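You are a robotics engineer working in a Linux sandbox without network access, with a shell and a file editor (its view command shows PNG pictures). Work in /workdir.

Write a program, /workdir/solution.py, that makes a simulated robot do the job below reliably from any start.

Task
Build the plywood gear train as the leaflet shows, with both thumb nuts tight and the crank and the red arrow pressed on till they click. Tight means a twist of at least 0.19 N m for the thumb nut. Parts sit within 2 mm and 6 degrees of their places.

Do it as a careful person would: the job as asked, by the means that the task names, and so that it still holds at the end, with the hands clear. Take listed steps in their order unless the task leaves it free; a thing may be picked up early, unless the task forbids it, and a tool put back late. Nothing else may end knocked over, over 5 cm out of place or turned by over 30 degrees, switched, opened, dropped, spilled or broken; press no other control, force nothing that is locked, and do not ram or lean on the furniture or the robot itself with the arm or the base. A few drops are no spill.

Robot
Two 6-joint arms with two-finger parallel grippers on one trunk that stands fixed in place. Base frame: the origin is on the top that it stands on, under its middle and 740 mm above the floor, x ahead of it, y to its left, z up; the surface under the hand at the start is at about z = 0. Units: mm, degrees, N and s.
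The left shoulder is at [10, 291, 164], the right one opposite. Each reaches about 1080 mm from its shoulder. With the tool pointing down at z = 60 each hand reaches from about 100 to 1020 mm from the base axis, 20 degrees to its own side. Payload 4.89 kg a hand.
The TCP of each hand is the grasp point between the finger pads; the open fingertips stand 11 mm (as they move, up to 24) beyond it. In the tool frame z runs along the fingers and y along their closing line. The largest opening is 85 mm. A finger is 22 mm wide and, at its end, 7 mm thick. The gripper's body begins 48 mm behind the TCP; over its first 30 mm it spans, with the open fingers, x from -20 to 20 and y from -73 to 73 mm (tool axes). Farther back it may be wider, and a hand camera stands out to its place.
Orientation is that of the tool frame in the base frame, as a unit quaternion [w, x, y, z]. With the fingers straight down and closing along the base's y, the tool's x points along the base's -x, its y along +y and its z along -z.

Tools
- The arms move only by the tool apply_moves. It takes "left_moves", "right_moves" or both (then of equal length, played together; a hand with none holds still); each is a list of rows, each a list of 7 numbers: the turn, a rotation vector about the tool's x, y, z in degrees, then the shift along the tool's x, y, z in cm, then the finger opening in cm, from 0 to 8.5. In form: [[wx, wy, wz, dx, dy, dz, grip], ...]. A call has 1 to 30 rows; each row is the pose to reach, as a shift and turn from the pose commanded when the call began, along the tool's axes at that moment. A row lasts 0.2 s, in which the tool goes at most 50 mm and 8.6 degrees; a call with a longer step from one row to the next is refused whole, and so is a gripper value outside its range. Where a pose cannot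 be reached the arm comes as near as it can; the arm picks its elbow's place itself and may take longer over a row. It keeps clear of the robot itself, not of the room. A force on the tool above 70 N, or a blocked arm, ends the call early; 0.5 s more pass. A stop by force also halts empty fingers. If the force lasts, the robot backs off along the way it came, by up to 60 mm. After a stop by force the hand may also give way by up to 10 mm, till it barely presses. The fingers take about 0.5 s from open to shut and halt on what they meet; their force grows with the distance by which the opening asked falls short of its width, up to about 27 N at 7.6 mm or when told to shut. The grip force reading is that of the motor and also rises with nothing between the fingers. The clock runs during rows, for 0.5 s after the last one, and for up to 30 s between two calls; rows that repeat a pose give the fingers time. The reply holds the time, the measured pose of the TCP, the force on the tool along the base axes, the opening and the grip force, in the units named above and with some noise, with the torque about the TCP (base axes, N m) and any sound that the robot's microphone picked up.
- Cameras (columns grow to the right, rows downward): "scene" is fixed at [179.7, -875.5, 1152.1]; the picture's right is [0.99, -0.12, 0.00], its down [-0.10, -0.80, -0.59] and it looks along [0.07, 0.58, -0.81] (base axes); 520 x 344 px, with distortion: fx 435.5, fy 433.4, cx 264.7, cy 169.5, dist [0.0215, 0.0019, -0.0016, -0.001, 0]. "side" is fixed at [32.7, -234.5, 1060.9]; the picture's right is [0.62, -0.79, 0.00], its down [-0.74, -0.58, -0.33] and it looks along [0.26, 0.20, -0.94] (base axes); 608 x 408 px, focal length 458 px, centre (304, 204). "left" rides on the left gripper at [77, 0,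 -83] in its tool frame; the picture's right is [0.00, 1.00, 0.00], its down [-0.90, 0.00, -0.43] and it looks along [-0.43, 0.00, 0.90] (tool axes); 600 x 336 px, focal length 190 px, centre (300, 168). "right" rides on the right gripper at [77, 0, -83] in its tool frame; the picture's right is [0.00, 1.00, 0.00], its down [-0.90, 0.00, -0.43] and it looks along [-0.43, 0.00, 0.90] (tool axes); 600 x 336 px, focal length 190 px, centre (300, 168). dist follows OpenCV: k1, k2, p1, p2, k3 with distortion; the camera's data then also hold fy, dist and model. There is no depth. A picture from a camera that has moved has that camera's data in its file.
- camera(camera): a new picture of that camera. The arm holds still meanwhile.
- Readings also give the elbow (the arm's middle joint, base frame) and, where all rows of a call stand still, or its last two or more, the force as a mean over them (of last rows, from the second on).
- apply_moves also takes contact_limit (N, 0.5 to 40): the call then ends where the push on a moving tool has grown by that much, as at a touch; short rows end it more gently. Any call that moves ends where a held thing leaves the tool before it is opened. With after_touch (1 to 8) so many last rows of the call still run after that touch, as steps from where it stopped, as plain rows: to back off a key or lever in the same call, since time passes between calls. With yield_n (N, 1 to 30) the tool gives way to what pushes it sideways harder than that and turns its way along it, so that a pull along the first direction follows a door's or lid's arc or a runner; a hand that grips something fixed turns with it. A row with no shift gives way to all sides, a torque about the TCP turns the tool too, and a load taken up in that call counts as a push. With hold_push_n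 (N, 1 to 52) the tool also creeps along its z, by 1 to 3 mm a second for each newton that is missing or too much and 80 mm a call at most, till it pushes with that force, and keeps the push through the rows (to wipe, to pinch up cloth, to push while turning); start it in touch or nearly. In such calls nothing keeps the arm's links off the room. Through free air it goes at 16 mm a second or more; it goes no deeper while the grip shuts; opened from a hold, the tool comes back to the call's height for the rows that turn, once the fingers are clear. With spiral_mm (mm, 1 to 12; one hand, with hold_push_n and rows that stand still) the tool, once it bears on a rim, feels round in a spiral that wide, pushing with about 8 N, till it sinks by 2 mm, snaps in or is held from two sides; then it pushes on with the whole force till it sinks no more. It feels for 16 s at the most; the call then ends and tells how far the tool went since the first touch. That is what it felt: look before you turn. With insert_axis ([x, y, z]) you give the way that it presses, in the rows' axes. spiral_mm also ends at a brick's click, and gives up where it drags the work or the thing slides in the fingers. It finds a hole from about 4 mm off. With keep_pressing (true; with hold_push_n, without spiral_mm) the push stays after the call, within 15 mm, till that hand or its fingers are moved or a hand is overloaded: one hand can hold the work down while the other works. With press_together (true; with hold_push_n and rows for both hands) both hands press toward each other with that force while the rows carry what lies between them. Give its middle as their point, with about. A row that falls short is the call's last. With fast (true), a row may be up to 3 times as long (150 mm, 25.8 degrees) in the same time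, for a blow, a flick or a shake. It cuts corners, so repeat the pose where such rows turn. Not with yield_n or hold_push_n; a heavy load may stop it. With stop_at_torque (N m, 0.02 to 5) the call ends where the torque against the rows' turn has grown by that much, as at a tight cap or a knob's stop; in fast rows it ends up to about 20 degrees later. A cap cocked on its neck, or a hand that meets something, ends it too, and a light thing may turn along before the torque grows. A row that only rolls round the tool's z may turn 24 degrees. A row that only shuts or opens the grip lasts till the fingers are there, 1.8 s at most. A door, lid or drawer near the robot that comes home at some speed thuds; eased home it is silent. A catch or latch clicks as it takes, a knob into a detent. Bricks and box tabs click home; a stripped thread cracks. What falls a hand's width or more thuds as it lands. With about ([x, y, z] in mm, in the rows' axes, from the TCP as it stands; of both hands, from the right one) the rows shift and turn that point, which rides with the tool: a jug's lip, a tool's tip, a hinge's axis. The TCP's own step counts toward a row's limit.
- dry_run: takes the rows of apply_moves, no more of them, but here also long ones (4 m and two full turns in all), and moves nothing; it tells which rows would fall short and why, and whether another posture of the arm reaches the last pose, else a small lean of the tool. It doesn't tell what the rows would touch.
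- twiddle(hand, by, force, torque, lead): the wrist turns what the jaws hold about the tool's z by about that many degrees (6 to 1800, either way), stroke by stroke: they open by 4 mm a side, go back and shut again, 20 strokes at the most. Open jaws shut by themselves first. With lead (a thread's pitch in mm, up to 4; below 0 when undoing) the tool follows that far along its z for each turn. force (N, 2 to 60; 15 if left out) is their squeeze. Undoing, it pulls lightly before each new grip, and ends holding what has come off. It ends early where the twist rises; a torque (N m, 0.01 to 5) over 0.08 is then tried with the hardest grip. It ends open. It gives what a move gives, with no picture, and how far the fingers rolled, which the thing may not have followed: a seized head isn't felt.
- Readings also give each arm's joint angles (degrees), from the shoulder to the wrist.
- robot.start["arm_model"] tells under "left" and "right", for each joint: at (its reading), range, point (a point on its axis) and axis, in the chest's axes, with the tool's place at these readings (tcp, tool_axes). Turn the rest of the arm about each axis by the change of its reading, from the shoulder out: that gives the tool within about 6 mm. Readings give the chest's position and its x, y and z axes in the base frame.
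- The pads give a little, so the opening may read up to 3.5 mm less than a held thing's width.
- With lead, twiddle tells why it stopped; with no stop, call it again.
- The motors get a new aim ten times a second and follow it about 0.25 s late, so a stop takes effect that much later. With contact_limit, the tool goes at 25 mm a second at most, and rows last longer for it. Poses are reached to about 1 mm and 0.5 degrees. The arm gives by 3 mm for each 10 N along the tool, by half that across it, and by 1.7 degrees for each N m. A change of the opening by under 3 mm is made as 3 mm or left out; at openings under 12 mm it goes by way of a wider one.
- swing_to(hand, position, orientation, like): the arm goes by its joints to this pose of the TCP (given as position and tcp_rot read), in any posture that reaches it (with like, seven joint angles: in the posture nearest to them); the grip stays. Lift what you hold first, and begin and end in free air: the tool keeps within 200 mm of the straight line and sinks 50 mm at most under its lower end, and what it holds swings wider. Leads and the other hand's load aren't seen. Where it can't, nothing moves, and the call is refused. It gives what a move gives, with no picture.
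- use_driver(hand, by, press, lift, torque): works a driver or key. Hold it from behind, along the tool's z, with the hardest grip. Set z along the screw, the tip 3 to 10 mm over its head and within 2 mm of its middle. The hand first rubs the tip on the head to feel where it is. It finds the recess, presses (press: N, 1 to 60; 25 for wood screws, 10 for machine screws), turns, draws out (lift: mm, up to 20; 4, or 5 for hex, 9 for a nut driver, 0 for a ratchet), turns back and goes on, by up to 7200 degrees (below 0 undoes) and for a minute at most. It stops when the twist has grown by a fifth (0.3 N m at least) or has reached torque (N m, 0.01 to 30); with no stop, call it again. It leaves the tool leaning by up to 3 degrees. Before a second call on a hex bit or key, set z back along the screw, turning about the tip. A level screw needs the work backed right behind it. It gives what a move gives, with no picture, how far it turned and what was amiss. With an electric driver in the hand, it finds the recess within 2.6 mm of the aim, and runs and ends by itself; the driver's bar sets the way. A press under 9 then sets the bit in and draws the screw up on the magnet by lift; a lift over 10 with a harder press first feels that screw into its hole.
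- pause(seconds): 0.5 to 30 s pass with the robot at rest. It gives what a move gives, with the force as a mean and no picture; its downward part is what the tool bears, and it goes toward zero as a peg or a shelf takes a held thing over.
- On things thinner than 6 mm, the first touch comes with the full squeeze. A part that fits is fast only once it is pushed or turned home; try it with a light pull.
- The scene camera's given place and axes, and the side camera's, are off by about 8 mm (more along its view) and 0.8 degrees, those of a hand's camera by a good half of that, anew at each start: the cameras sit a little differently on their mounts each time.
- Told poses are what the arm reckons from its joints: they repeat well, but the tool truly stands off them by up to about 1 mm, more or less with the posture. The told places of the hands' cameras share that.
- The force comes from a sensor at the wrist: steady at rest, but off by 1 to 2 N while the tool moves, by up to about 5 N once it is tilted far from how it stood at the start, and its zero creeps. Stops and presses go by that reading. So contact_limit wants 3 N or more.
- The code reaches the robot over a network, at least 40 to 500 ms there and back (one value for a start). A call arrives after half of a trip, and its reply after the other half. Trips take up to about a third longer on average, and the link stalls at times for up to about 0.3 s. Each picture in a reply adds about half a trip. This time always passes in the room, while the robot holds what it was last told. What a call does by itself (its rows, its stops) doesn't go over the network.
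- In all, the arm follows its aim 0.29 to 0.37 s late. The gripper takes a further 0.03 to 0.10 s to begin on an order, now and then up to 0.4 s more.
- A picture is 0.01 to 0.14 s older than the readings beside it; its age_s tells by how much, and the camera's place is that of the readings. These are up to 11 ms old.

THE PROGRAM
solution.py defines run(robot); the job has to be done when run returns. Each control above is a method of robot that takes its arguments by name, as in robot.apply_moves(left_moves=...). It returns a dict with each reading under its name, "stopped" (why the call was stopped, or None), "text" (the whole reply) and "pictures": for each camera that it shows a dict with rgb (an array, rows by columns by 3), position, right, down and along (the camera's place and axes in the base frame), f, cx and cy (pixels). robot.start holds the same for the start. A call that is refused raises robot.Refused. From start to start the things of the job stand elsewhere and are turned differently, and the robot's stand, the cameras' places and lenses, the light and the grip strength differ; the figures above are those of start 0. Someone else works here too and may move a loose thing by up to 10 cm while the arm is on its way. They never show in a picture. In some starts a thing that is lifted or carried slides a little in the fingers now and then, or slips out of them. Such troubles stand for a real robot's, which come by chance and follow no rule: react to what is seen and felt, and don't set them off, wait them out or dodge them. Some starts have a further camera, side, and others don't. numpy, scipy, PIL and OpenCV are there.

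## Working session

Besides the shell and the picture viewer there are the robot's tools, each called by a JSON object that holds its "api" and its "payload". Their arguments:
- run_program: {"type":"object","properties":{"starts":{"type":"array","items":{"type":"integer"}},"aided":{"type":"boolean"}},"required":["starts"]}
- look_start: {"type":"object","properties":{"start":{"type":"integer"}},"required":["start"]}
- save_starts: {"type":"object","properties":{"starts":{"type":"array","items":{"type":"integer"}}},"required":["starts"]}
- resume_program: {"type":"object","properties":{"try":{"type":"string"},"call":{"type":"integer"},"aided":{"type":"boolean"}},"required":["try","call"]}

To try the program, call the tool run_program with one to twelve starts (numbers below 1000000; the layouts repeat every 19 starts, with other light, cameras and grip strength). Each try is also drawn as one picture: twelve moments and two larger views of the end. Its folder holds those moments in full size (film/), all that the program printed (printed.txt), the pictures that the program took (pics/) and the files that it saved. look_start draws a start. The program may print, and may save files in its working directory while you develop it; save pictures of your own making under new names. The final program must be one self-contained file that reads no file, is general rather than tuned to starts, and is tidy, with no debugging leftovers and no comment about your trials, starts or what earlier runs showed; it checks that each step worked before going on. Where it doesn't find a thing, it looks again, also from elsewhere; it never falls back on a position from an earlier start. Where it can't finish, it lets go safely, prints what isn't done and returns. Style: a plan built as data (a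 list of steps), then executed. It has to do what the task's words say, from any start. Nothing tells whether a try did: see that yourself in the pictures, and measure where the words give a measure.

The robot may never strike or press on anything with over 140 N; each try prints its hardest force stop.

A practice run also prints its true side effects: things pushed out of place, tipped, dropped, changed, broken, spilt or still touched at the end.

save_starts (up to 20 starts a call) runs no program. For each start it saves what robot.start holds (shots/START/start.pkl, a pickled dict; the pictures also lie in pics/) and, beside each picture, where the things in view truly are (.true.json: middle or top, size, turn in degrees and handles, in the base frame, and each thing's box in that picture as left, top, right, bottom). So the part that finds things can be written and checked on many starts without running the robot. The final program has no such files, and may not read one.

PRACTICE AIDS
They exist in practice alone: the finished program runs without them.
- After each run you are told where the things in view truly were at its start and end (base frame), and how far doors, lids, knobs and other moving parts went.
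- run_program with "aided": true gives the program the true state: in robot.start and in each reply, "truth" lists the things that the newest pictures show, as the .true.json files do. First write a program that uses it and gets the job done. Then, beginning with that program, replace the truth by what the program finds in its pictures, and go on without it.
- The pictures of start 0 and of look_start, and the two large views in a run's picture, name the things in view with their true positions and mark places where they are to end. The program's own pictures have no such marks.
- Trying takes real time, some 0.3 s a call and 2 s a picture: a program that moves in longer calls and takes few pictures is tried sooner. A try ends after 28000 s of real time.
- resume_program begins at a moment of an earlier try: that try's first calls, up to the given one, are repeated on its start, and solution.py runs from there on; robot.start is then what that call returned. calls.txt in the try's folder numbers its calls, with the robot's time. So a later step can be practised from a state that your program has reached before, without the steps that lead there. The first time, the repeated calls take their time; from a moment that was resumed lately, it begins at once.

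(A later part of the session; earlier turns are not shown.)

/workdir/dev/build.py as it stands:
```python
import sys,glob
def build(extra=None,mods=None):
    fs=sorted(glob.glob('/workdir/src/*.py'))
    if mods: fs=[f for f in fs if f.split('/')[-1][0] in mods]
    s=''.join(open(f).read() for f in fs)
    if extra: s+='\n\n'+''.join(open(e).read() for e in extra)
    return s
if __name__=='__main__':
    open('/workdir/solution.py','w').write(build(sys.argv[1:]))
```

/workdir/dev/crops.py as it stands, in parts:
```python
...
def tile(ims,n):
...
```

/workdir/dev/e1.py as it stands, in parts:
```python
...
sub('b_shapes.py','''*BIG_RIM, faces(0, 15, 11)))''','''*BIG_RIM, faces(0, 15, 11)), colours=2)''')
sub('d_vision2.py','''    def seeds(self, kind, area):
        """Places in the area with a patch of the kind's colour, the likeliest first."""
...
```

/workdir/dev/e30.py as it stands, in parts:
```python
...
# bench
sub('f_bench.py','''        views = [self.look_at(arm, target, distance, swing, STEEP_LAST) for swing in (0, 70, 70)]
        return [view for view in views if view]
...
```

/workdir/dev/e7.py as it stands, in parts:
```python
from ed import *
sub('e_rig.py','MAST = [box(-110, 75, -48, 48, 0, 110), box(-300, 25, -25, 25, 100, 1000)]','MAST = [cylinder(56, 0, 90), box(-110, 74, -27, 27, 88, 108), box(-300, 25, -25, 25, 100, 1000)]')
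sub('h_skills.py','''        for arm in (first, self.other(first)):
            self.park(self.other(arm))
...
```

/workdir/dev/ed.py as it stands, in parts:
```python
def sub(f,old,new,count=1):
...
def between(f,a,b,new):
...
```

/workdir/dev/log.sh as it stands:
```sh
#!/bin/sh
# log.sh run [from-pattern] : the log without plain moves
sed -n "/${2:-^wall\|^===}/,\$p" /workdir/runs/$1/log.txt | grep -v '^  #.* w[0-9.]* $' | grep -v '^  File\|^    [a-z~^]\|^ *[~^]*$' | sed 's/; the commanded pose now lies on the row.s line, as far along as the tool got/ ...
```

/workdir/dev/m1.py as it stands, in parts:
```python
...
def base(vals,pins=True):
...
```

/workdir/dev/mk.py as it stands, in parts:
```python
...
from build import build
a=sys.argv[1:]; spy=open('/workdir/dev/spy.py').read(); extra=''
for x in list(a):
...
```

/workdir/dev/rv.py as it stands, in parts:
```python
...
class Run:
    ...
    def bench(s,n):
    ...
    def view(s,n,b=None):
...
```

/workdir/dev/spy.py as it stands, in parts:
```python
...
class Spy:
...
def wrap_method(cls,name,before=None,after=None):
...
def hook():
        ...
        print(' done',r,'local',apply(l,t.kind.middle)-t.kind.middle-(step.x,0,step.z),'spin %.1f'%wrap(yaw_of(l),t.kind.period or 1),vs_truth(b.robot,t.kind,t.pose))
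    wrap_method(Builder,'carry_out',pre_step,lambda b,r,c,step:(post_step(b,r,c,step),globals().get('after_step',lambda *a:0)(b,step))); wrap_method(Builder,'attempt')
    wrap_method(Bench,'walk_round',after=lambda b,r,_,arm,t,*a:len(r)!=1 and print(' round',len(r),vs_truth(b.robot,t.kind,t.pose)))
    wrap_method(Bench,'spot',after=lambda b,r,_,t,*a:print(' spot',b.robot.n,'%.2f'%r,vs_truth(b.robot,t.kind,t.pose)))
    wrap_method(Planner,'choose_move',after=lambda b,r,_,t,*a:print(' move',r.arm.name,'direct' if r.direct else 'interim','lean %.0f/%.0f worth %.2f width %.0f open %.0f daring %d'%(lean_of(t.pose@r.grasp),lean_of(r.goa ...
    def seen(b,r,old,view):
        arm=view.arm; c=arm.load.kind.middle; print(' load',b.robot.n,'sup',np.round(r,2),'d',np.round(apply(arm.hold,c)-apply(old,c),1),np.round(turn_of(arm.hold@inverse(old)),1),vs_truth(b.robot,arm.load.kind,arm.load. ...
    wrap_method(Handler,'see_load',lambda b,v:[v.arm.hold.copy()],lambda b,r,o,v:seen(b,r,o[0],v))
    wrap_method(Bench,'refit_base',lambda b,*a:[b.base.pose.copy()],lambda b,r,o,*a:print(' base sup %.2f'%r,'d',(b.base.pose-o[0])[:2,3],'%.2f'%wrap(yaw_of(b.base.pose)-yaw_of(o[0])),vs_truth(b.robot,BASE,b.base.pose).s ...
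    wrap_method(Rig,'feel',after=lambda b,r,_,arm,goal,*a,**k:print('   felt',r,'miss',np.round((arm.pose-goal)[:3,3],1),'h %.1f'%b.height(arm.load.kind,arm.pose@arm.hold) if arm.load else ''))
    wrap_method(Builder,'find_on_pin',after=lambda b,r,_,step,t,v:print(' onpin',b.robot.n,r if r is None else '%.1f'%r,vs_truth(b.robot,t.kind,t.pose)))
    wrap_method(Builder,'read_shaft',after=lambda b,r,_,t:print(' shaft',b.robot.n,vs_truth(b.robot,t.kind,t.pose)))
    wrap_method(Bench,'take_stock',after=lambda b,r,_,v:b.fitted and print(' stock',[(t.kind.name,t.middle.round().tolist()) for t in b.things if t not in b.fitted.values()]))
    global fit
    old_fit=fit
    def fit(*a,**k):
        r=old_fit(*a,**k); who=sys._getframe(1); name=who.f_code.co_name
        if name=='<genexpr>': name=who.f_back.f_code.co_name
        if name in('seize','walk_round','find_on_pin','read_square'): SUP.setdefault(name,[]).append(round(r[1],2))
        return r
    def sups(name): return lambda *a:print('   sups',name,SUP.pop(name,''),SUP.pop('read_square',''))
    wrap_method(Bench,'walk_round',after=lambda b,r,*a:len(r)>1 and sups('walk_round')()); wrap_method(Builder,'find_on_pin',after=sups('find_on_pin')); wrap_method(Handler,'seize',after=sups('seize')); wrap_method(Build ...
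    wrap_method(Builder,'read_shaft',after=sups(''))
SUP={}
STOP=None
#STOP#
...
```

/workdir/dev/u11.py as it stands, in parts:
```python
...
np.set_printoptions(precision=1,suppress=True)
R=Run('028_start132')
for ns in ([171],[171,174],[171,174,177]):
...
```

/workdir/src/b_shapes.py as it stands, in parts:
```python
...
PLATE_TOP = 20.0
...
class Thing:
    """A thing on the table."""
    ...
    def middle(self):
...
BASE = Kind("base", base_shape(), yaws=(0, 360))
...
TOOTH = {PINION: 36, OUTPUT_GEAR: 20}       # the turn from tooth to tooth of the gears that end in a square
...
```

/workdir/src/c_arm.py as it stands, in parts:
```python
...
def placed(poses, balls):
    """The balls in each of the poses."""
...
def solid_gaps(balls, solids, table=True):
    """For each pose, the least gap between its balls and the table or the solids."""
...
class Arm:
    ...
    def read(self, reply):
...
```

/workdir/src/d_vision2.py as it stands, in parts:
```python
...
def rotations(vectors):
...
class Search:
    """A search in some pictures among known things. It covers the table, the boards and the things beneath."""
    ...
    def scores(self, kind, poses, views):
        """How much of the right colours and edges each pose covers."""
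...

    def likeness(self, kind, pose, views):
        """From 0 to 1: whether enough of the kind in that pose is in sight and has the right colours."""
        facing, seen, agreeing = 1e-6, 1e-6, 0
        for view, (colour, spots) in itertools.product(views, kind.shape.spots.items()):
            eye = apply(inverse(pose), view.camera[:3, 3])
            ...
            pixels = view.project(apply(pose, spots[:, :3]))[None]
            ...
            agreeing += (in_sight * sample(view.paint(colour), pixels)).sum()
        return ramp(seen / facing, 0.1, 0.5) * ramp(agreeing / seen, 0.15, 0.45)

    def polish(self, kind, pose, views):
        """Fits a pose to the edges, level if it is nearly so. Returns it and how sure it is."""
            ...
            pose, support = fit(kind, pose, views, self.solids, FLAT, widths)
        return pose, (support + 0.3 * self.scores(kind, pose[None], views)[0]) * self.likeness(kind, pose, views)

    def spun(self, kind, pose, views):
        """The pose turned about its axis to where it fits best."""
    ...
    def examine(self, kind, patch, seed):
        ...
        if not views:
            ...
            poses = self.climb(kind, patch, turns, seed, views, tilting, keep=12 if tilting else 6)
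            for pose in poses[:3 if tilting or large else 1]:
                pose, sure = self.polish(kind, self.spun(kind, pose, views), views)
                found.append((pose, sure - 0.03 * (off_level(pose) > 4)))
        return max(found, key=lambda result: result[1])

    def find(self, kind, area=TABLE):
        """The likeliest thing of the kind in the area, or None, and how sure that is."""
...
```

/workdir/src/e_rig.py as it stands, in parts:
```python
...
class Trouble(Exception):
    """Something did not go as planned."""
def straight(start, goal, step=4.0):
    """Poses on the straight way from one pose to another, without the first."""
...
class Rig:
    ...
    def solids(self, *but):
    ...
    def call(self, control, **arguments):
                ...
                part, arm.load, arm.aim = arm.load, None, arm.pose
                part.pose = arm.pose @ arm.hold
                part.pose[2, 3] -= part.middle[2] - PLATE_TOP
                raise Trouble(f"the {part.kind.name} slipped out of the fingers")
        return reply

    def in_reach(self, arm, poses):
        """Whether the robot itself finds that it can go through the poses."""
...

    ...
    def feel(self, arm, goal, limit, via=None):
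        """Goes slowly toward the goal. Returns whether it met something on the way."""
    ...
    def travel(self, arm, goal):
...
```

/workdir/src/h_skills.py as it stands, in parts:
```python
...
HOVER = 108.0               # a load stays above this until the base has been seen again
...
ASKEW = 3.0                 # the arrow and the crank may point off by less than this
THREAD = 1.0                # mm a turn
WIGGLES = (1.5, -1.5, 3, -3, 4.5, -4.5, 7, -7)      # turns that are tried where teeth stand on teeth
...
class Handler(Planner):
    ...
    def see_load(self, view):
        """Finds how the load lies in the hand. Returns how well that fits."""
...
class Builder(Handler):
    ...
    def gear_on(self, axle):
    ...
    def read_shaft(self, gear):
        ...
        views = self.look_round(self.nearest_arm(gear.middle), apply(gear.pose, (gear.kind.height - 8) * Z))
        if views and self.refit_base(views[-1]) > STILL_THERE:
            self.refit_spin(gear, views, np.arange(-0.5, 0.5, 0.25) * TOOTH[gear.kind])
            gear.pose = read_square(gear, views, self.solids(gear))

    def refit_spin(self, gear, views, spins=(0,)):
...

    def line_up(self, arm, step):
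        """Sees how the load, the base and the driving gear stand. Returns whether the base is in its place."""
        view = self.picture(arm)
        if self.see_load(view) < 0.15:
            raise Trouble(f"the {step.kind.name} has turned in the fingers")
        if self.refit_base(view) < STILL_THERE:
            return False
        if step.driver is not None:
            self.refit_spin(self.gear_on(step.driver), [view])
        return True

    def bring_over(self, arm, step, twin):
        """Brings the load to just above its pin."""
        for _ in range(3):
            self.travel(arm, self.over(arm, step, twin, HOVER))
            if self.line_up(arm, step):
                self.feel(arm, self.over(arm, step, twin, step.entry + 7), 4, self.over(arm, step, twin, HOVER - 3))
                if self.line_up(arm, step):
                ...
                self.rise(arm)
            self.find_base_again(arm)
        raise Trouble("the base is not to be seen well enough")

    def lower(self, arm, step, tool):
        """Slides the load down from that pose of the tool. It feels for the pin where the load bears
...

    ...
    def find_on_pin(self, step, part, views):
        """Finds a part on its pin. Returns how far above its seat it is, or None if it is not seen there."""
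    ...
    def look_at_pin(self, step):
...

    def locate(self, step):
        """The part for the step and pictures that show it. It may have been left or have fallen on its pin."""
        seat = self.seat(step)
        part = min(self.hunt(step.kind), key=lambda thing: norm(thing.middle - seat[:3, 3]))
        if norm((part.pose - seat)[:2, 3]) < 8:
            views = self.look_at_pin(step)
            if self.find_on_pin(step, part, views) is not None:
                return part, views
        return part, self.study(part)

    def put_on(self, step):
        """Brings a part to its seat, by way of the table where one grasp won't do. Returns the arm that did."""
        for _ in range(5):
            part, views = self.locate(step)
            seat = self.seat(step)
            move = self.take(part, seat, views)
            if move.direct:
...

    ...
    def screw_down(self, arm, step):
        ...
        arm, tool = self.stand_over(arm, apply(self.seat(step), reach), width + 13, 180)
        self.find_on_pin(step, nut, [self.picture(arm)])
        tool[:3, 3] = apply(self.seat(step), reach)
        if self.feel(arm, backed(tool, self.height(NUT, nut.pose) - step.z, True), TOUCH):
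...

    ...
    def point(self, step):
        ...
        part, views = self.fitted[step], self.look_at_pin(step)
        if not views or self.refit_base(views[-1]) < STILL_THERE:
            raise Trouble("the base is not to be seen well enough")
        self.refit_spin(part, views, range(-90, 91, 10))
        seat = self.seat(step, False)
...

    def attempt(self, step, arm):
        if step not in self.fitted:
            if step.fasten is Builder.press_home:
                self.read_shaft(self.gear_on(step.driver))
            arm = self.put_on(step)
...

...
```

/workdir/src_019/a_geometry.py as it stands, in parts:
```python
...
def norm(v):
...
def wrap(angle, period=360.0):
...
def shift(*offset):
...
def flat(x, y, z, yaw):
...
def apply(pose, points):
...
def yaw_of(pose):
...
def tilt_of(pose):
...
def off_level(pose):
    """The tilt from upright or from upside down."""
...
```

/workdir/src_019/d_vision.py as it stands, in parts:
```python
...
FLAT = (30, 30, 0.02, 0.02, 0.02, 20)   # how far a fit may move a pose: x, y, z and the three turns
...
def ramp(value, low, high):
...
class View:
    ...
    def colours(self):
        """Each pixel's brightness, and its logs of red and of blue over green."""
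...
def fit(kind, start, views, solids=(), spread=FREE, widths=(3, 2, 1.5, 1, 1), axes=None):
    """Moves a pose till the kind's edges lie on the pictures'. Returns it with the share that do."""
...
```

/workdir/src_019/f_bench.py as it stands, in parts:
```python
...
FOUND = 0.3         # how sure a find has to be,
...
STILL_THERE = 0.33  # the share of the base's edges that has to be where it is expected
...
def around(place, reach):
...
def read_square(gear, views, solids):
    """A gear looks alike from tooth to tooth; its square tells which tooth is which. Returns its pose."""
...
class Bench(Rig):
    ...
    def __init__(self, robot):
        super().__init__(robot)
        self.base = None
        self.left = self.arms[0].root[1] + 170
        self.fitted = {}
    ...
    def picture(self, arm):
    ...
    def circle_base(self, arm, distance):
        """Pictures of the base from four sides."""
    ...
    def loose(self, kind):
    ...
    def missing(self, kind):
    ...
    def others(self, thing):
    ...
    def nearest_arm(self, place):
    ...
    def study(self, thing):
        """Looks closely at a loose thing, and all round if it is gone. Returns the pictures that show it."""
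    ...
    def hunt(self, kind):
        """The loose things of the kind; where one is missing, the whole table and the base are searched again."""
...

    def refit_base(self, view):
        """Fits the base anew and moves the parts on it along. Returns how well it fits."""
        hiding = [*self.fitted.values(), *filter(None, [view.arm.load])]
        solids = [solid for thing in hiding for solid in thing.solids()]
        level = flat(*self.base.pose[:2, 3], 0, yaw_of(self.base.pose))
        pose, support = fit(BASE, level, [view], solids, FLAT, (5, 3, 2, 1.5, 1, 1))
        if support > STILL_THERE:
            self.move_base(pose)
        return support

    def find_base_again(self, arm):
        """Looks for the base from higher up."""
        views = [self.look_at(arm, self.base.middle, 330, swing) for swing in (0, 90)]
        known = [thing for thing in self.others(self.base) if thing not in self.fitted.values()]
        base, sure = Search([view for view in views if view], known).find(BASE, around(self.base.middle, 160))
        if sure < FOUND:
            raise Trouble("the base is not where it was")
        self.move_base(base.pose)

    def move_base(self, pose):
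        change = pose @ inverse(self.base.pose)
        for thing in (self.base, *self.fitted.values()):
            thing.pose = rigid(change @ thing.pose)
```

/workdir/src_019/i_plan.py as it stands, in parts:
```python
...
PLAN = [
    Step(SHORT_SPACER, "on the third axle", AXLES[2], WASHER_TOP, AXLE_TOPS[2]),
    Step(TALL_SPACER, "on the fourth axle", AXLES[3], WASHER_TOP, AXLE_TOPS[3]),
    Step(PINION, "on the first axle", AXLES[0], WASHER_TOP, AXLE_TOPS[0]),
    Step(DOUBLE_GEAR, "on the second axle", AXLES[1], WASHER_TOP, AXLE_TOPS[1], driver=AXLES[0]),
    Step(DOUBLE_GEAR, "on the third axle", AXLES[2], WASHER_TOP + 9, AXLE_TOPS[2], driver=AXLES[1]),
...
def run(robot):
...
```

```bash
cd /workdir/dev && cat > e2.py <<'EOF'
from ed import *
sub('d_vision2.py','''    def likeness(self, kind, pose, views):
        """From 0 to 1: whether enough of the kind in that pose is in sight and has the right colours."""
''','''    def sureness(self, kind, pose, views, support):
        """How sure a fitted pose is. Enough of the kind has to be in sight and to have the right colours."""
''')
sub('d_vision2.py','''        return ramp(seen / facing, 0.1, 0.5) * ramp(agreeing / seen, 0.15, 0.45)
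''','''        likeness = ramp(seen / facing, 0.1, 0.5) * ramp(agreeing / seen, 0.15, 0.45)
        return likeness * (support + 0.3 * self.scores(kind, pose[None], views)[0]) - 0.03 * (off_level(pose) > 4)
''')
sub('d_vision2.py','''        return pose, (support + 0.3 * self.scores(kind, pose[None], views)[0]) * self.likeness(kind, pose, views)
''','''        return pose, self.sureness(kind, pose, views, support)
''')
sub('d_vision2.py','''            for pose in poses[:3 if tilting or large else 1]:
                pose, sure = self.polish(kind, self.spun(kind, pose, views), views)
                found.append((pose, sure - 0.03 * (off_level(pose) > 4)))
''','''            found += [self.polish(kind, self.spun(kind, pose, views), views) for pose in poses[:3 if tilting or large else 1]]
''')
open('/workdir/src/d_vision2.py','a').write('''
    def hanging(self, kind, seat, top):
        """The pose that fits best on the pin through the seat, upright or cocked, and how sure it is."""
        found, count = [], 2500
        for tilt in (0.5, min(8, 250 / kind.radius)):
            spins = np.outer(self.random.uniform(0, 360 * (kind.radius < 100), count), Z)
            poses = np.tile(seat, (count, 1, 1))
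            poses[:, :3, :3] = rotations(self.random.normal(0, tilt, (count, 3))) @ rotations(spins) @ seat[:3, :3]
            poses[:, 2, 3] = self.random.uniform(seat[2, 3], top, count)
            for start in poses[np.argsort(-self.scores(kind, poses, self.views))[:8]]:
                pose, support = fit(kind, start, self.views, self.solids, (1, 1, 4, tilt, tilt, 8))
                found.append((pose, self.sureness(kind, pose, self.views, support)))
        return max(found, key=lambda result: result[1])
''')
between('h_skills.py','    def locate(self, step):','    def put_on(','''    def locate(self, step):
        """The part for the step and pictures that show it. It may have been left or have fallen on its pin."""
        kind, seat = step.kind, self.seat(step)
        over = [part for part in self.loose(kind) if norm((part.pose - seat)[:2, 3]) < 8]
        views = self.look_at_pin(step) if over or self.missing(kind) else []
        if views:
            self.refit_base(views[-1])
            rest = [thing for thing in self.things if thing not in over]
            pose, sure = Search(views, rest, rest).hanging(kind, self.seat(step), step.entry)
            if sure > HANGING:
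                self.things = [*rest, Thing(kind, pose)]
                return self.things[-1], views
        part = min(self.hunt(kind), key=lambda thing: norm(thing.middle - seat[:3, 3]))
        return part, self.study(part)

''')
sub('h_skills.py','''THREAD = 1.0 ''','''HANGING = 0.4               # how sure a find on a pin has to be
THREAD = 1.0 ''')
sub('e_rig.py','''                part.pose = arm.pose @ arm.hold
                part.pose[2, 3] -= part.middle[2] - PLATE_TOP
''','''                self.let_fall(part, arm.pose @ arm.hold)
''')
sub('e_rig.py','''    def in_reach(self''','''    def let_fall(self, part, pose):
        """Takes a part to lie on what is beneath that pose."""
        way = straight(pose, shift(0, 0, -pose[2, 3] - part.kind.radius) @ pose, 1.0)
        part.pose = way[np.argmax(solid_gaps(placed(way, part.kind.balls), self.solids(part)) < 0)]

    def in_reach(self''')
EOF
python e2.py; cd /workdir; cat > dev/u13.py <<'EOF'
exec(open('/workdir/dev/rv.py').read())
np.set_printoptions(precision=1,suppress=True)
def judge(tag,b,vs,step):
    known=[t for t in b.things if t.kind is not step.kind or (t in b.fitted.values() and t is not b.fitted.get(step))]
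    seat=b.seat(step,False); t0=time.time(); pose,sure=Search(vs,known,known).hanging(step.kind,seat,step.entry)
    T=[t for t in vs[-1].truth if t['name']==step.kind.name]; c=apply(pose,step.kind.middle)
    t=min(T,key=lambda t:norm(c-t['centre'])) if T else None
    print(tag,step.kind.name,'%.2f'%sure,*(['off',(pose-seat)[:3,3],'yaw %.0f tilt %.1f'%(yaw_of(pose),tilt_of(pose)),'| err',t and (c-t['centre'],t['yaw'],t['tilt']),'%.1fs'%(time.time()-t0)] if sure>.2 else []),end='\n' if sure>.2 else '; ',flush=True)
def case(run,ns,i):
    R=Run(run); ns=[n for n in R.meta if ns[0]<=n<=ns[1]]; b=R.bench(ns[-1]); judge(run[4:],b,[R.view(n,b) for n in ns],PLAN[i])
print('positives')
case('028_start124',(838,846),12);case('028_start124',(990,998),12)
case('028_start118',(208,216),3); case('028_start124',(484,492),6); case('028_start130',(123,131),0); case('028_start130',(480,488),10)
for run in('027_start101','027_start103','027_start96','027_start111'):
    R=Run(run); ns=[n for n,m in R.meta.items() if 'look_at_pin' in m['tag']]
    case(run,(ns[0],ns[2]),11); case(run,(ns[-3],ns[-1]),12)
    ns=[n for n,m in R.meta.items() if 'read_shaft' in m['tag']]; case(run,(ns[0],ns[2]),8); case(run,(ns[0],ns[2]),10)
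print('negatives')
for run in('027_start101','027_start103','027_start96','027_start111'):
    R=Run(run); ns=[n for n,m in R.meta.items() if 'circle_base' in m['tag']][:4]; n0=R.d['states'][0]['call']; first=min(n for n in R.meta if n>n0)
    b=R.bench(first); vs=[R.view(n,b) for n in ns][:3]
    for i in(0,1,2,3,5,6,8,9): judge('',b,vs,PLAN[i])
    ns=[n for n,m in R.meta.items() if 'read_shaft' in m['tag']]
    case(run,(ns[0],ns[2]),11); case(run,(ns[-3],ns[-1]),12); print()
EOF
export OMP_NUM_THREADS=1 OPENBLAS_NUM_THREADS=1; timeout 550 python dev/u13.py
```

```text
positives
start124 crank 0.59 off [-0.3 -0.   7.4] yaw 35 tilt 11.2 | err (array([-0.6,  0.1, -0.4]), 35.0, 11) 1.1s
start124 crank 0.64 off [ 0.1 -0.4  6.5] yaw 115 tilt 8.1 | err (array([-0.1, -0.5, -0.7]), 115.0, 8) 1.2s
start118 double gear 0.88 off [-0.5  0.6  0.7] yaw -95 tilt 0.3 | err (array([ 0.3, -0.3, -0. ]), 85.0, 0) 1.0s
start124 pillar sleeve 0.76 off [ 0.7 -1.1 -1.1] yaw 51 tilt 0.7 | err (array([ 0.2, -0.6, -1.1]), 160.0, 0) 0.9s
start130 short spacer 0.66 off [-0.   0.2 -0.3] yaw 88 tilt 2.2 | err (array([ 0. ,  0.7, -1. ]), -145.0, 0) 0.7s
start130 thumb nut 0.66 off [0.2 1.3 5.2] yaw 162 tilt 2.9 | err (array([ 0.1,  1. , -0.8]), -47.0, 0) 0.8s
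start101 arrow 0.77 off [-0.5 -0.3  0.1] yaw -81 tilt 0.2 | err (array([-0.,  0., -0.]), -80.0, 0) 0.9s
start101 crank 0.57 off [-0.2 -0.2  0.8] yaw -80 tilt 0.8 | err (array([ 0.3, -0.3,  0.2]), -81.0, 0) 1.1s
start101 bridge plate 0.93 off [-0.3 -0.4  0.1] yaw -81 tilt 0.1 | err (array([ 0.2, -0.4,  0.1]), 99.0, 0) 1.4s
start101 thumb nut 0.65 off [-0.2  0.1  0.6] yaw 148 tilt 1.6 | err (array([-0.2, -0.4,  0.6]), 88.0, 0) 0.9s
start103 arrow 0.73 off [ 0.3 -0.2 -0.4] yaw -45 tilt 0.1 | err (array([-0. , -0.1, -0.6]), -45.0, 0) 1.0s
start103 crank 0.65 off [0.5 0.3 0.3] yaw -45 tilt 0.3 | err (array([ 0.5,  0.6, -0.2]), -45.0, 0) 1.1s
start103 bridge plate 0.90 off [ 0.7  0.  -0.4] yaw -45 tilt 0.5 | err (array([-0.1,  0.2, -0.4]), 135.0, 0) 1.2s
start103 thumb nut 0.70 off [ 0.5 -0.4 -0.1] yaw -53 tilt 1.4 | err (array([-0.2, -0.3, -0.1]), -157.0, 0) 0.8s
start96 arrow 0.71 off [ 0.2 -0.2  0.2] yaw -88 tilt 0.2 | err (array([-0.2,  0.5, -0. ]), -88.0, 0) 0.9s
start96 crank 0.55 off [ 0.1  0.2 -0. ] yaw -87 tilt 0.5 | err (array([ 0.7,  0.2, -0.6]), -88.0, 0) 1.1s
start96 bridge plate 0.79 off [ 0.2 -0.2  0.3] yaw -88 tilt 0.1 | err (array([ 0.2, -0.4,  0.3]), 92.0, 0) 1.2s
start96 thumb nut 0.65 off [-0.3  0.1  0.1] yaw 158 tilt 2.3 | err (array([-0.1,  0.1,  0.1]), -99.0, 0) 0.8s
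start111 arrow 0.73 off [ 0.  -0.3  0.5] yaw -2 tilt 0.2 | err (array([0.2, 0.3, 0.3]), -2.0, 0) 1.0s
start111 crank 0.73 off [ 0.  -0.7  0.6] yaw -1 tilt 0.0 | err (array([ 0.6, -0. ,  0.1]), -1.0, 0) 1.1s
start111 bridge plate 0.90 off [ 0.6  0.1 -0.1] yaw -2 tilt 0.5 | err (array([ 0.5,  0.6, -0.1]), -2.0, 0) 1.2s
start111 thumb nut 0.69 off [ 0.4 -0.5  0.5] yaw -59 tilt 1.4 | err (array([ 0.1, -0. ,  0.5]), 107.0, 0) 0.8s
negatives
 short spacer 0.00;  tall spacer 0.00;  drive pinion -0.00;  double gear -0.00;  output gear -0.00;  pillar sleeve -0.00;  bridge plate -0.00;  thumb nut 0.00; start101 arrow 0.00; start101 crank 0.01; 
 short spacer 0.00;  tall spacer 0.00;  drive pinion -0.00;  double gear -0.00;  output gear -0.00;  pillar sleeve -0.00;  bridge plate -0.00;  thumb nut -0.00; start103 arrow 0.00; start103 crank 0.03; 
 short spacer 0.00;  tall spacer -0.00;  drive pinion -0.00;  double gear -0.00;  output gear -0.00;  pillar sleeve -0.00;  bridge plate -0.00;  thumb nut 0.00; start96 arrow -0.00; start96 crank 0.00; 
 short spacer 0.00;  tall spacer 0.00;  drive pinion -0.00;  double gear -0.00;  output gear -0.00;  pillar sleeve -0.00;  bridge plate 0.00;  thumb nut -0.00; start111 arrow 0.00; start111 crank 0.01; 
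```

```bash
cd /workdir; sh dev/log.sh 028_start104 "=== step 8" 200 | head -40
```

```text
=== step 8 the bridge plate on the sleeves call 284 clock 513.0
 spot 287 1.04 bridge plate c[ 382.71 -255.27   28.  ] yaw 90.0 tilt 180.0 ~err[ 0.7 -0.3  0. ] yaw -90 tilt 0
 move right direct lean 0/0 worth 2.26 width 22 open 38 daring 0 goal [314.15  49.96  62.  ] tilt 180
  #292 dry_run every row is in reach
   felt False miss [ 0.7  0.3 -0.7] 
   sups seize [0.72, 0.66] 
SHIFT ('bring_over', 8) 15 10 3 at 295
 load 298 sup 0.64 d [-0.1  0.1 -0.1] [ 0. -0. -0.] bridge plate c[329.04  60.32 110.97] yaw 79.5 tilt 179.8 ~err[ 0.   0.3 -0. ] yaw -101 tilt 0
 base sup 0.11 d [0. 0.] 0.00 err[15.1 10.   0. ] yaw 76 tilt 0
TROUBLE #304 the base is not where it was
the bridge plate on the sleeves: the base is not where it was
 load 307 sup 0.62 d [ 0.   0.  -0.1] [-0.   0.2 -0. ] bridge plate c[ 382.7  -255.31  118.37] yaw 90.2 tilt 179.6 ~err[ 0.7 -0.3  0.4] yaw -90 tilt 0
  #308 561s  r30 contact=4 p[ 382.8 -254.7   45.3] F[ 0.8 -0.2  1.3] T[0.04 0.09 0.02] w22.0 stopped in row 30 (right hand): TOUCH
   felt True miss [0.4 0.3 3.2] h 25.2
 spot 313 1.04 bridge plate c[ 382.43 -254.58   28.  ] yaw 90.2 tilt 180.0 ~err[0.4 0.4 0. ] yaw -90 tilt 0
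 move right direct lean 0/0 worth 2.26 width 22 open 38 daring 0 goal [329.15  59.96  62.  ] tilt 180
  #318 dry_run every row is in reach
   felt False miss [ 0.3 -0.6 -0.3] 
   sups seize [0.73, 0.72] 
 load 324 sup 0.63 d [-0.3  0.1 -0.1] [-0. -0. -0.] bridge plate c[329.83  60.08 110.37] yaw 79.3 tilt 180.0 ~err[ 0.8  0.1 -0.6] yaw -101 tilt 0
 base sup 0.10 d [0. 0.] 0.00 err[15.1 10.   0. ] yaw 76 tilt 0
TROUBLE #330 the base is not where it was
the bridge plate on the sleeves: the base is not where it was
 load 333 sup 0.6 d [-0.   0.  -0.1] [-0.   0.1 -0. ] bridge plate c[ 382.02 -254.54  118.54] yaw 90.2 tilt 179.9 ~err[ 0.   0.5 -0.5] yaw -90 tilt 0
  #334 604s  r30 contact=4 p[ 382.5 -254.7   45.8] F[ 0.6 -0.3  1.3] T[0.12 0.13 0.03] w22.0 stopped in row 30 (right hand): TOUCH
   felt True miss [-0.2  0.5  2.8] h 24.8
 spot 339 1.01 bridge plate c[ 382.18 -254.75   28.  ] yaw 90.2 tilt 180.0 ~err[ 0.2 -0.7  0. ] yaw -90 tilt 0
 move right direct lean 0/0 worth 2.26 width 22 open 38 daring 0 goal [329.15  59.96  62.  ] tilt 180
  #344 dry_run every row is in reach
   felt False miss [ 0.2 -0.   0.1] 
   sups seize [0.73, 0.72] 
 load 350 sup 0.63 d [-0.1  0.1 -0. ] [-0.  -0.1  0.1] bridge plate c[328.96  59.86 111.23] yaw 79.2 tilt 179.9 ~err[-0.  -0.1  0.2] yaw -101 tilt 0
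 base sup 0.10 d [0. 0.] 0.00 err[15.1 10.   0. ] yaw 76 tilt 0
TROUBLE #356 the base is not where it was
the bridge plate on the sleeves: the base is not where it was
 load 359 sup 0.6 d [-0.1  0.  -0. ] [-0.   0.1 -0. ] bridge plate c[ 382.48 -254.67  117.85] yaw 90.1 tilt 179.7 ~err[ 0.5  0.3 -0.1] yaw -90 tilt 0
  #360 648s  r30 contact=4 p[ 382.4 -254.6   46. ] F[ 1.4 -0.2  1.4] T[0.05 0.16 0.01] w22.0 stopped in row 30 (right hand): TOUCH
   felt True miss [0.1 0.1 2.8] h 24.9
 spot 365 1.03 bridge plate c[ 382.24 -254.63   28.  ] yaw 90.1 tilt 180.0 ~err[0.2 0.4 0. ] yaw -90 tilt 0
 move right direct lean 0/0 worth 2.26 width 22 open 38 daring 0 goal [329.15  59.96  62.  ] tilt 180
```

```bash
cd /workdir; cat > dev/u14.py <<'EOF'
exec(open('/workdir/dev/rv.py').read())
np.set_printoptions(precision=1,suppress=True)
def trial(run,ns):
    R=Run(run); b=R.bench(ns[-1]); vs=[R.view(n,b) for n in ns]
    known=[t for t in b.others(b.base) if t not in b.fitted.values()]
    T=[t for t in vs[-1].truth if 'base' in t['name']][0]
    for off in((60,40),(-70,50),(0,-90)):
        t0=time.time(); base,sure=Search(vs,known).find(BASE,around(b.base.middle+(*off,0),160))
        print(run,ns,len(b.fitted),'%.2f'%sure,base and (base.middle-T['centre'],round(wrap(yaw_of(base.pose)-T['yaw']),1)),'%.1fs'%(time.time()-t0),flush=True)
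for run in('028_start124','028_start132','028_start104'):
    R=Run(run); ns=[n for n,m in R.meta.items() if 'circle_base' in m['tag'] and m['state']['fitted']]
    if ns: trial(run,ns[:4]); trial(run,ns[4:8])
    ns=[n for n,m in R.meta.items() if 'find_base_again' in m['tag']]
    if ns: trial(run,ns[:2]); trial(run,ns[2:4])
EOF
export OMP_NUM_THREADS=1 OPENBLAS_NUM_THREADS=1; timeout 550 python dev/u14.py
```

```text
028_start124 [258, 261, 264, 268] 2 1.03 (array([ 0.4, -0.5, -0. ]), 0.5) 1.7s
028_start124 [258, 261, 264, 268] 2 1.03 (array([ 0.4, -0.5, -0. ]), 0.5) 1.4s
028_start124 [258, 261, 264, 268] 2 1.03 (array([ 0.4, -0.5, -0. ]), 0.5) 1.4s
028_start124 [918, 921, 924, 928] 12 0.61 (array([ 0.3,  0.3, -0. ]), 0.3) 1.9s
028_start124 [918, 921, 924, 928] 12 0.61 (array([ 0.3,  0.3, -0. ]), 0.3) 1.3s
028_start124 [918, 921, 924, 928] 12 0.12 (array([-11.6,   6.4,  -0. ]), 10.2) 1.2sTraceback (most recent call last):
  File "/workdir/dev/u14.py", line 12, in <module>
    if ns: trial(run,ns[:4]); trial(run,ns[4:8])
           ~~~~~^^^^^^^^^^^^
  File "/workdir/dev/u14.py", line 6, in trial
    T=[t for t in vs[-1].truth if 'base' in t['name']][0]
      ~~~~~~~~~~~~~~~~~~~~~~~~~~~~~~~~~~~~~~~~~~~~~~~~^^^
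IndexError: list index out of range
```

```bash
cd /workdir; cat runs/019_*/log.txt runs/027_*/log.txt runs/029_*/log.txt | grep "^ base sup" | awk '{print $3}' | sort -n | awk '{a[NR]=$1} END{print NR; for(i=1;i<=25;i++) printf "%s ",a[i]; print a[int(NR/2)]}'; grep -A2 -B2 "^ base sup 0.[0-3]" runs/019_*/log.txt runs/027_*/log.txt | cut -c6-170 | head -70
```

```text
881
0.32 0.32 0.36 0.37 0.38 0.39 0.40 0.41 0.42 0.42 0.42 0.42 0.42 0.42 0.43 0.43 0.43 0.43 0.43 0.43 0.43 0.43 0.43 0.44 0.44 0.60
019_start81/log.txt-   felt True miss [ 0.  -0.1  5.4] h 19.4
019_start81/log.txt-  #338 638s  r1  p[386.6 163.2  56.3]  w27.5 
019_start81/log.txt: base sup 0.37 d [-0.43 -0.95] -0.56 err[ 0.5 -0.3 -0. ] yaw 178 tilt 0
019_start81/log.txt- onpin 340 -0.2 pillar sleeve c[386.26 162.58  37.81] yaw -92.1 tilt 179.9 ~err[ 0.3 -0.4 -0.2] yaw -175 tilt 0
019_start81/log.txt-   sups find_on_pin [0.54, 0.54, 0.34, 0.31, 0.29, 0.3, 0.25, 0.19, 0.19] 

019_start81/log.txt-   felt True miss [ 0.1 -0.2  5.7] h 19.7
019_start81/log.txt-  #419 799s  l1  p[167.5 171.4  55.2]  w28.4 
019_start81/log.txt: base sup 0.36 d [-0.22  2.8 ] 0.98 err[-1.2  2.1 -0. ] yaw 178 tilt 0
019_start81/log.txt- onpin 421 0.8 pillar sleeve c[162.2  171.33  38.85] yaw 27.9 tilt 179.9 ~err[-0.8 -0.7  0.8] yaw -56 tilt 0
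019_start81/log.txt-   sups find_on_pin [0.45, 0.45, 0.44, 0.39, 0.2, 0.2, 0.21, 0.19, 0.17] 

019_start85/log.txt-   felt True miss [ 0.  -0.1  5.7] h 19.7
019_start85/log.txt-  #271 535s  r1  p[339.6 159.3  56.7]  w27.7 
019_start85/log.txt: base sup 0.38 d [-0.41  0.06] -0.20 err[-0.6  0.3 -0. ] yaw 77 tilt 0
019_start85/log.txt- onpin 273 -0.3 pillar sleeve c[339.69 159.13  37.67] yaw 166.7 tilt 180.0 ~err[-0.3  0.1 -0.3] yaw 53 tilt 0
019_start85/log.txt-   sups find_on_pin [0.4, 0.39, 0.27, 0.26, 0.22, 0.2, 0.16, 0.14, 0.13] 

019_start88/log.txt-   felt True miss [ 0.4 -0.1  5.7] h 19.7
019_start88/log.txt-  #274 504s  r1  p[421.3  18.9  55.2]  w28.3 
019_start88/log.txt: base sup 0.32 d [0. 0.] 0.00 err[ 0.9  0.5 -0. ] yaw -154 tilt 0
019_start88/log.txt- onpin 276 -0.5 pillar sleeve c[421.37  18.69  37.51] yaw -123.7 tilt 0.1 ~err[ 0.4 -0.3 -0.5] yaw 16 tilt 0
019_start88/log.txt-   sups find_on_pin [0.57, 0.57, 0.42, 0.35, 0.35, 0.28, 0.23, 0.2, 0.18] 

027_start101/log.txt-   felt True miss [0.2 0.1 5.9] h 19.9
027_start101/log.txt-  #283 509s  l1  p[256.7  58.7  55. ]  w27.6 
027_start101/log.txt: base sup 0.39 d [-0.11  0.84] -0.10 err[ 0.2  0.4 -0. ] yaw -80 tilt 0
027_start101/log.txt- onpin 285 0.3 pillar sleeve c[256.7   59.59  38.28] yaw -140.4 tilt 0.1 ~err[0.7 0.6 0.3] yaw 77 tilt 0
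027_start101/log.txt-   sups find_on_pin [0.63, 0.62, 0.4, 0.35, 0.3, 0.24, 0.29, 0.2, 0.18] 

027_start111/log.txt-   felt True miss [-0.   0.   5.5] h 19.5
027_start111/log.txt-  #291 587s  r1  p[434.8  59.4  53.7]  w28.0 
027_start111/log.txt: base sup 0.32 d [0. 0.] 0.00 err[-0.   0.9  0. ] yaw -2 tilt 0
027_start111/log.txt- onpin 293 -0.2 pillar sleeve c[435.82  58.93  37.8 ] yaw 57.9 tilt 0.0 ~err[-0.2 -0.1 -0.2] yaw 83 tilt 0
027_start111/log.txt-   sups find_on_pin [0.4, 0.39, 0.24, 0.23, 0.18, 0.16, 0.13, 0.11, 0.1] 
```

```bash
cd /workdir/dev && cat > e3.py <<'EOF'
from ed import *
sub('f_bench.py','''        self.base = None
''','''        self.base, self.base_lost = None, False
''')
between('f_bench.py','    def refit_base(self, view):','    def move_base(','''    def refit_base(self, view):
        """Fits the base anew and moves the parts on it along. Returns whether it is seen in its place."""
        hiding = [*self.fitted.values(), *filter(None, [view.arm.load])]
        solids = [solid for thing in hiding for solid in thing.solids()]
        level = flat(*self.base.pose[:2, 3], 0, yaw_of(self.base.pose))
        pose, support = fit(BASE, level, [view], solids, FLAT, (5, 3, 2, 1.5, 1, 1))
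        if support > STILL_THERE:
            self.move_base(pose)
        return support > STILL_THERE

    def check_base(self, views):
        """Gives up the try unless one of the pictures shows the base in its place."""
        self.base_lost = not any(map(self.refit_base, reversed(views)))
        if self.base_lost:
            raise Trouble("the base is not to be seen in its place")

    def find_base_again(self):
        views = self.circle_base(self.nearest_arm(self.base.middle), next(self.ranges) + 60)
        known = [thing for thing in self.others(self.base) if thing not in self.fitted.values()]
        base, sure = Search(views, known).find(BASE, around(self.base.middle, 160))
        if sure > FOUND:
            self.move_base(base.pose)
        self.check_base(views)

''')
sub('h_skills.py','''        if views and self.refit_base(views[-1]) > STILL_THERE:
            self.refit_spin(gear, views, np.arange(-0.5, 0.5, 0.25) * TOOTH[gear.kind])
            gear.pose = read_square(gear, views, self.solids(gear))
''','''        self.check_base(views)
        self.refit_spin(gear, views, np.arange(-0.5, 0.5, 0.25) * TOOTH[gear.kind])
        gear.pose = read_square(gear, views, self.solids(gear))
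''')
between('h_skills.py','    def line_up(self','    def lower(self','''    def line_up(self, arm, step):
        """Sees how the load, the base and the driving gear stand."""
        view = self.picture(arm)
        if self.see_load(view) < 0.15:
            raise Trouble(f"the {step.kind.name} has turned in the fingers")
        self.check_base([view])
        if step.driver is not None:
            self.refit_spin(self.gear_on(step.driver), [view])

    def bring_over(self, arm, step, twin):
        """Brings the load to just above its pin."""
        self.travel(arm, self.over(arm, step, twin, HOVER))
        self.line_up(arm, step)
        self.feel(arm, self.over(arm, step, twin, step.entry + 7), 4, self.over(arm, step, twin, HOVER - 3))
        self.line_up(arm, step)

''')
sub('h_skills.py','''            self.refit_base(views[-1])
            rest = [thing for thing in self.things if thing not in over]
            pose, sure = Search(views, rest, rest).hanging(kind, self.seat(step), step.entry)
            if sure > HANGING:
                self.things = [*rest, Thing(kind, pose)]
                return self.things[-1], views
''','''            self.check_base(views)
            rest = [thing for thing in self.things if thing not in over]
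            pose, sure = Search(views, rest, rest).hanging(kind, self.seat(step), step.entry)
            if sure > HANGING:
                part = Thing(kind, pose)
                if kind in TOOTH:
                    part.pose = read_square(part, views, self.solids(*over))
                self.things = [*rest, part]
                return part, views
''')
sub('h_skills.py','''        self.find_on_pin(step, nut, [self.picture(arm)])
        tool[:3, 3]''','''        views = [self.picture(arm)]
        self.check_base(views)
        self.find_on_pin(step, nut, views)
        tool[:3, 3]''')
sub('h_skills.py','''        if not views or self.refit_base(views[-1]) < STILL_THERE:
            raise Trouble("the base is not to be seen well enough")
''','''        self.check_base(views)
''')
sub('h_skills.py','''    def attempt(self, step, arm):
''','''    def attempt(self, step, arm):
        if self.base_lost:
            self.find_base_again()
''')
sub('dev/spy.py',"""print(' base sup %.2f'%r,""","""print(' base sup',SUP.pop('refit_base',''),""")
sub('dev/spy.py',"""name in('seize','walk_round',""","""name in('refit_base','seize','walk_round',""")
sub('dev/spy.py',"""    wrap_method(Builder,'read_shaft',after=sups(''))
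""","""    wrap_method(Builder,'read_shaft',after=sups(''))
    wrap_method(Search,'hanging',after=lambda s,r,*a:print(' hanging %.2f'%r[1],r[0][:3,3],'yaw %.0f tilt %.1f'%(yaw_of(r[0]),tilt_of(r[0]))))
""")
EOF
python e3.py; cd /workdir; grep -n "STILL_THERE\|refit_base\|check_base" src/*.py; sed -n '/def press_home/,/def true_up/p' src/h_skills.py
```

```text
src/f_bench.py:11:STILL_THERE = 0.33  # the share of the base's edges that has to be where it is expected
src/f_bench.py:245:    def refit_base(self, view):
src/f_bench.py:251:        if support > STILL_THERE:
src/f_bench.py:253:        return support > STILL_THERE
src/f_bench.py:255:    def check_base(self, views):
src/f_bench.py:257:        self.base_lost = not any(map(self.refit_base, reversed(views)))
src/f_bench.py:267:        self.check_base(views)
src/h_skills.py:170:        self.check_base(views)
src/h_skills.py:186:        self.check_base([view])
src/h_skills.py:228:        self.refit_base(views[-1])
src/h_skills.py:266:            self.check_base(views)
src/h_skills.py:321:        self.check_base(views)
src/h_skills.py:368:        self.check_base(views)
    def press_home(self, arm, step):
        """Presses the hub with the shut fingertips till it clicks."""
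        if not self.snaps:
            arm, tool = self.stand_over(arm, apply(self.seat(step), (ARROW.height + tip_reach(0)) * Z), 0)
            self.feel(arm, backed(tool, -2, True), TOUCH)
            if not self.snaps and abs(arm.pose[2, 3] - tool[2, 3] - step.proud) > 3:
                del self.fitted[step]
                raise Trouble(f"the fingertips do not meet the {step.kind.name} where it should be")
            for push in PUSHES:
                if not self.snaps:
                    self.play(arm, [arm.aim] * 8, hold_push_n=push)
            self.rise(arm)
        if not self.snaps:
            raise Trouble(f"the {step.kind.name} does not click")
        self.true_up()

    def true_up(self):
```

```bash
cd /workdir; rm -rf src_029; cp -r src src_029; python dev/mk.py dev/x_drop.py && python -c "
import ast;ast.parse(open('solution.py').read())
exec(open('solution.py').read()); print('ok')"; awk 'length>120' src/*.py | wc -l
```

```text
ok
9
```

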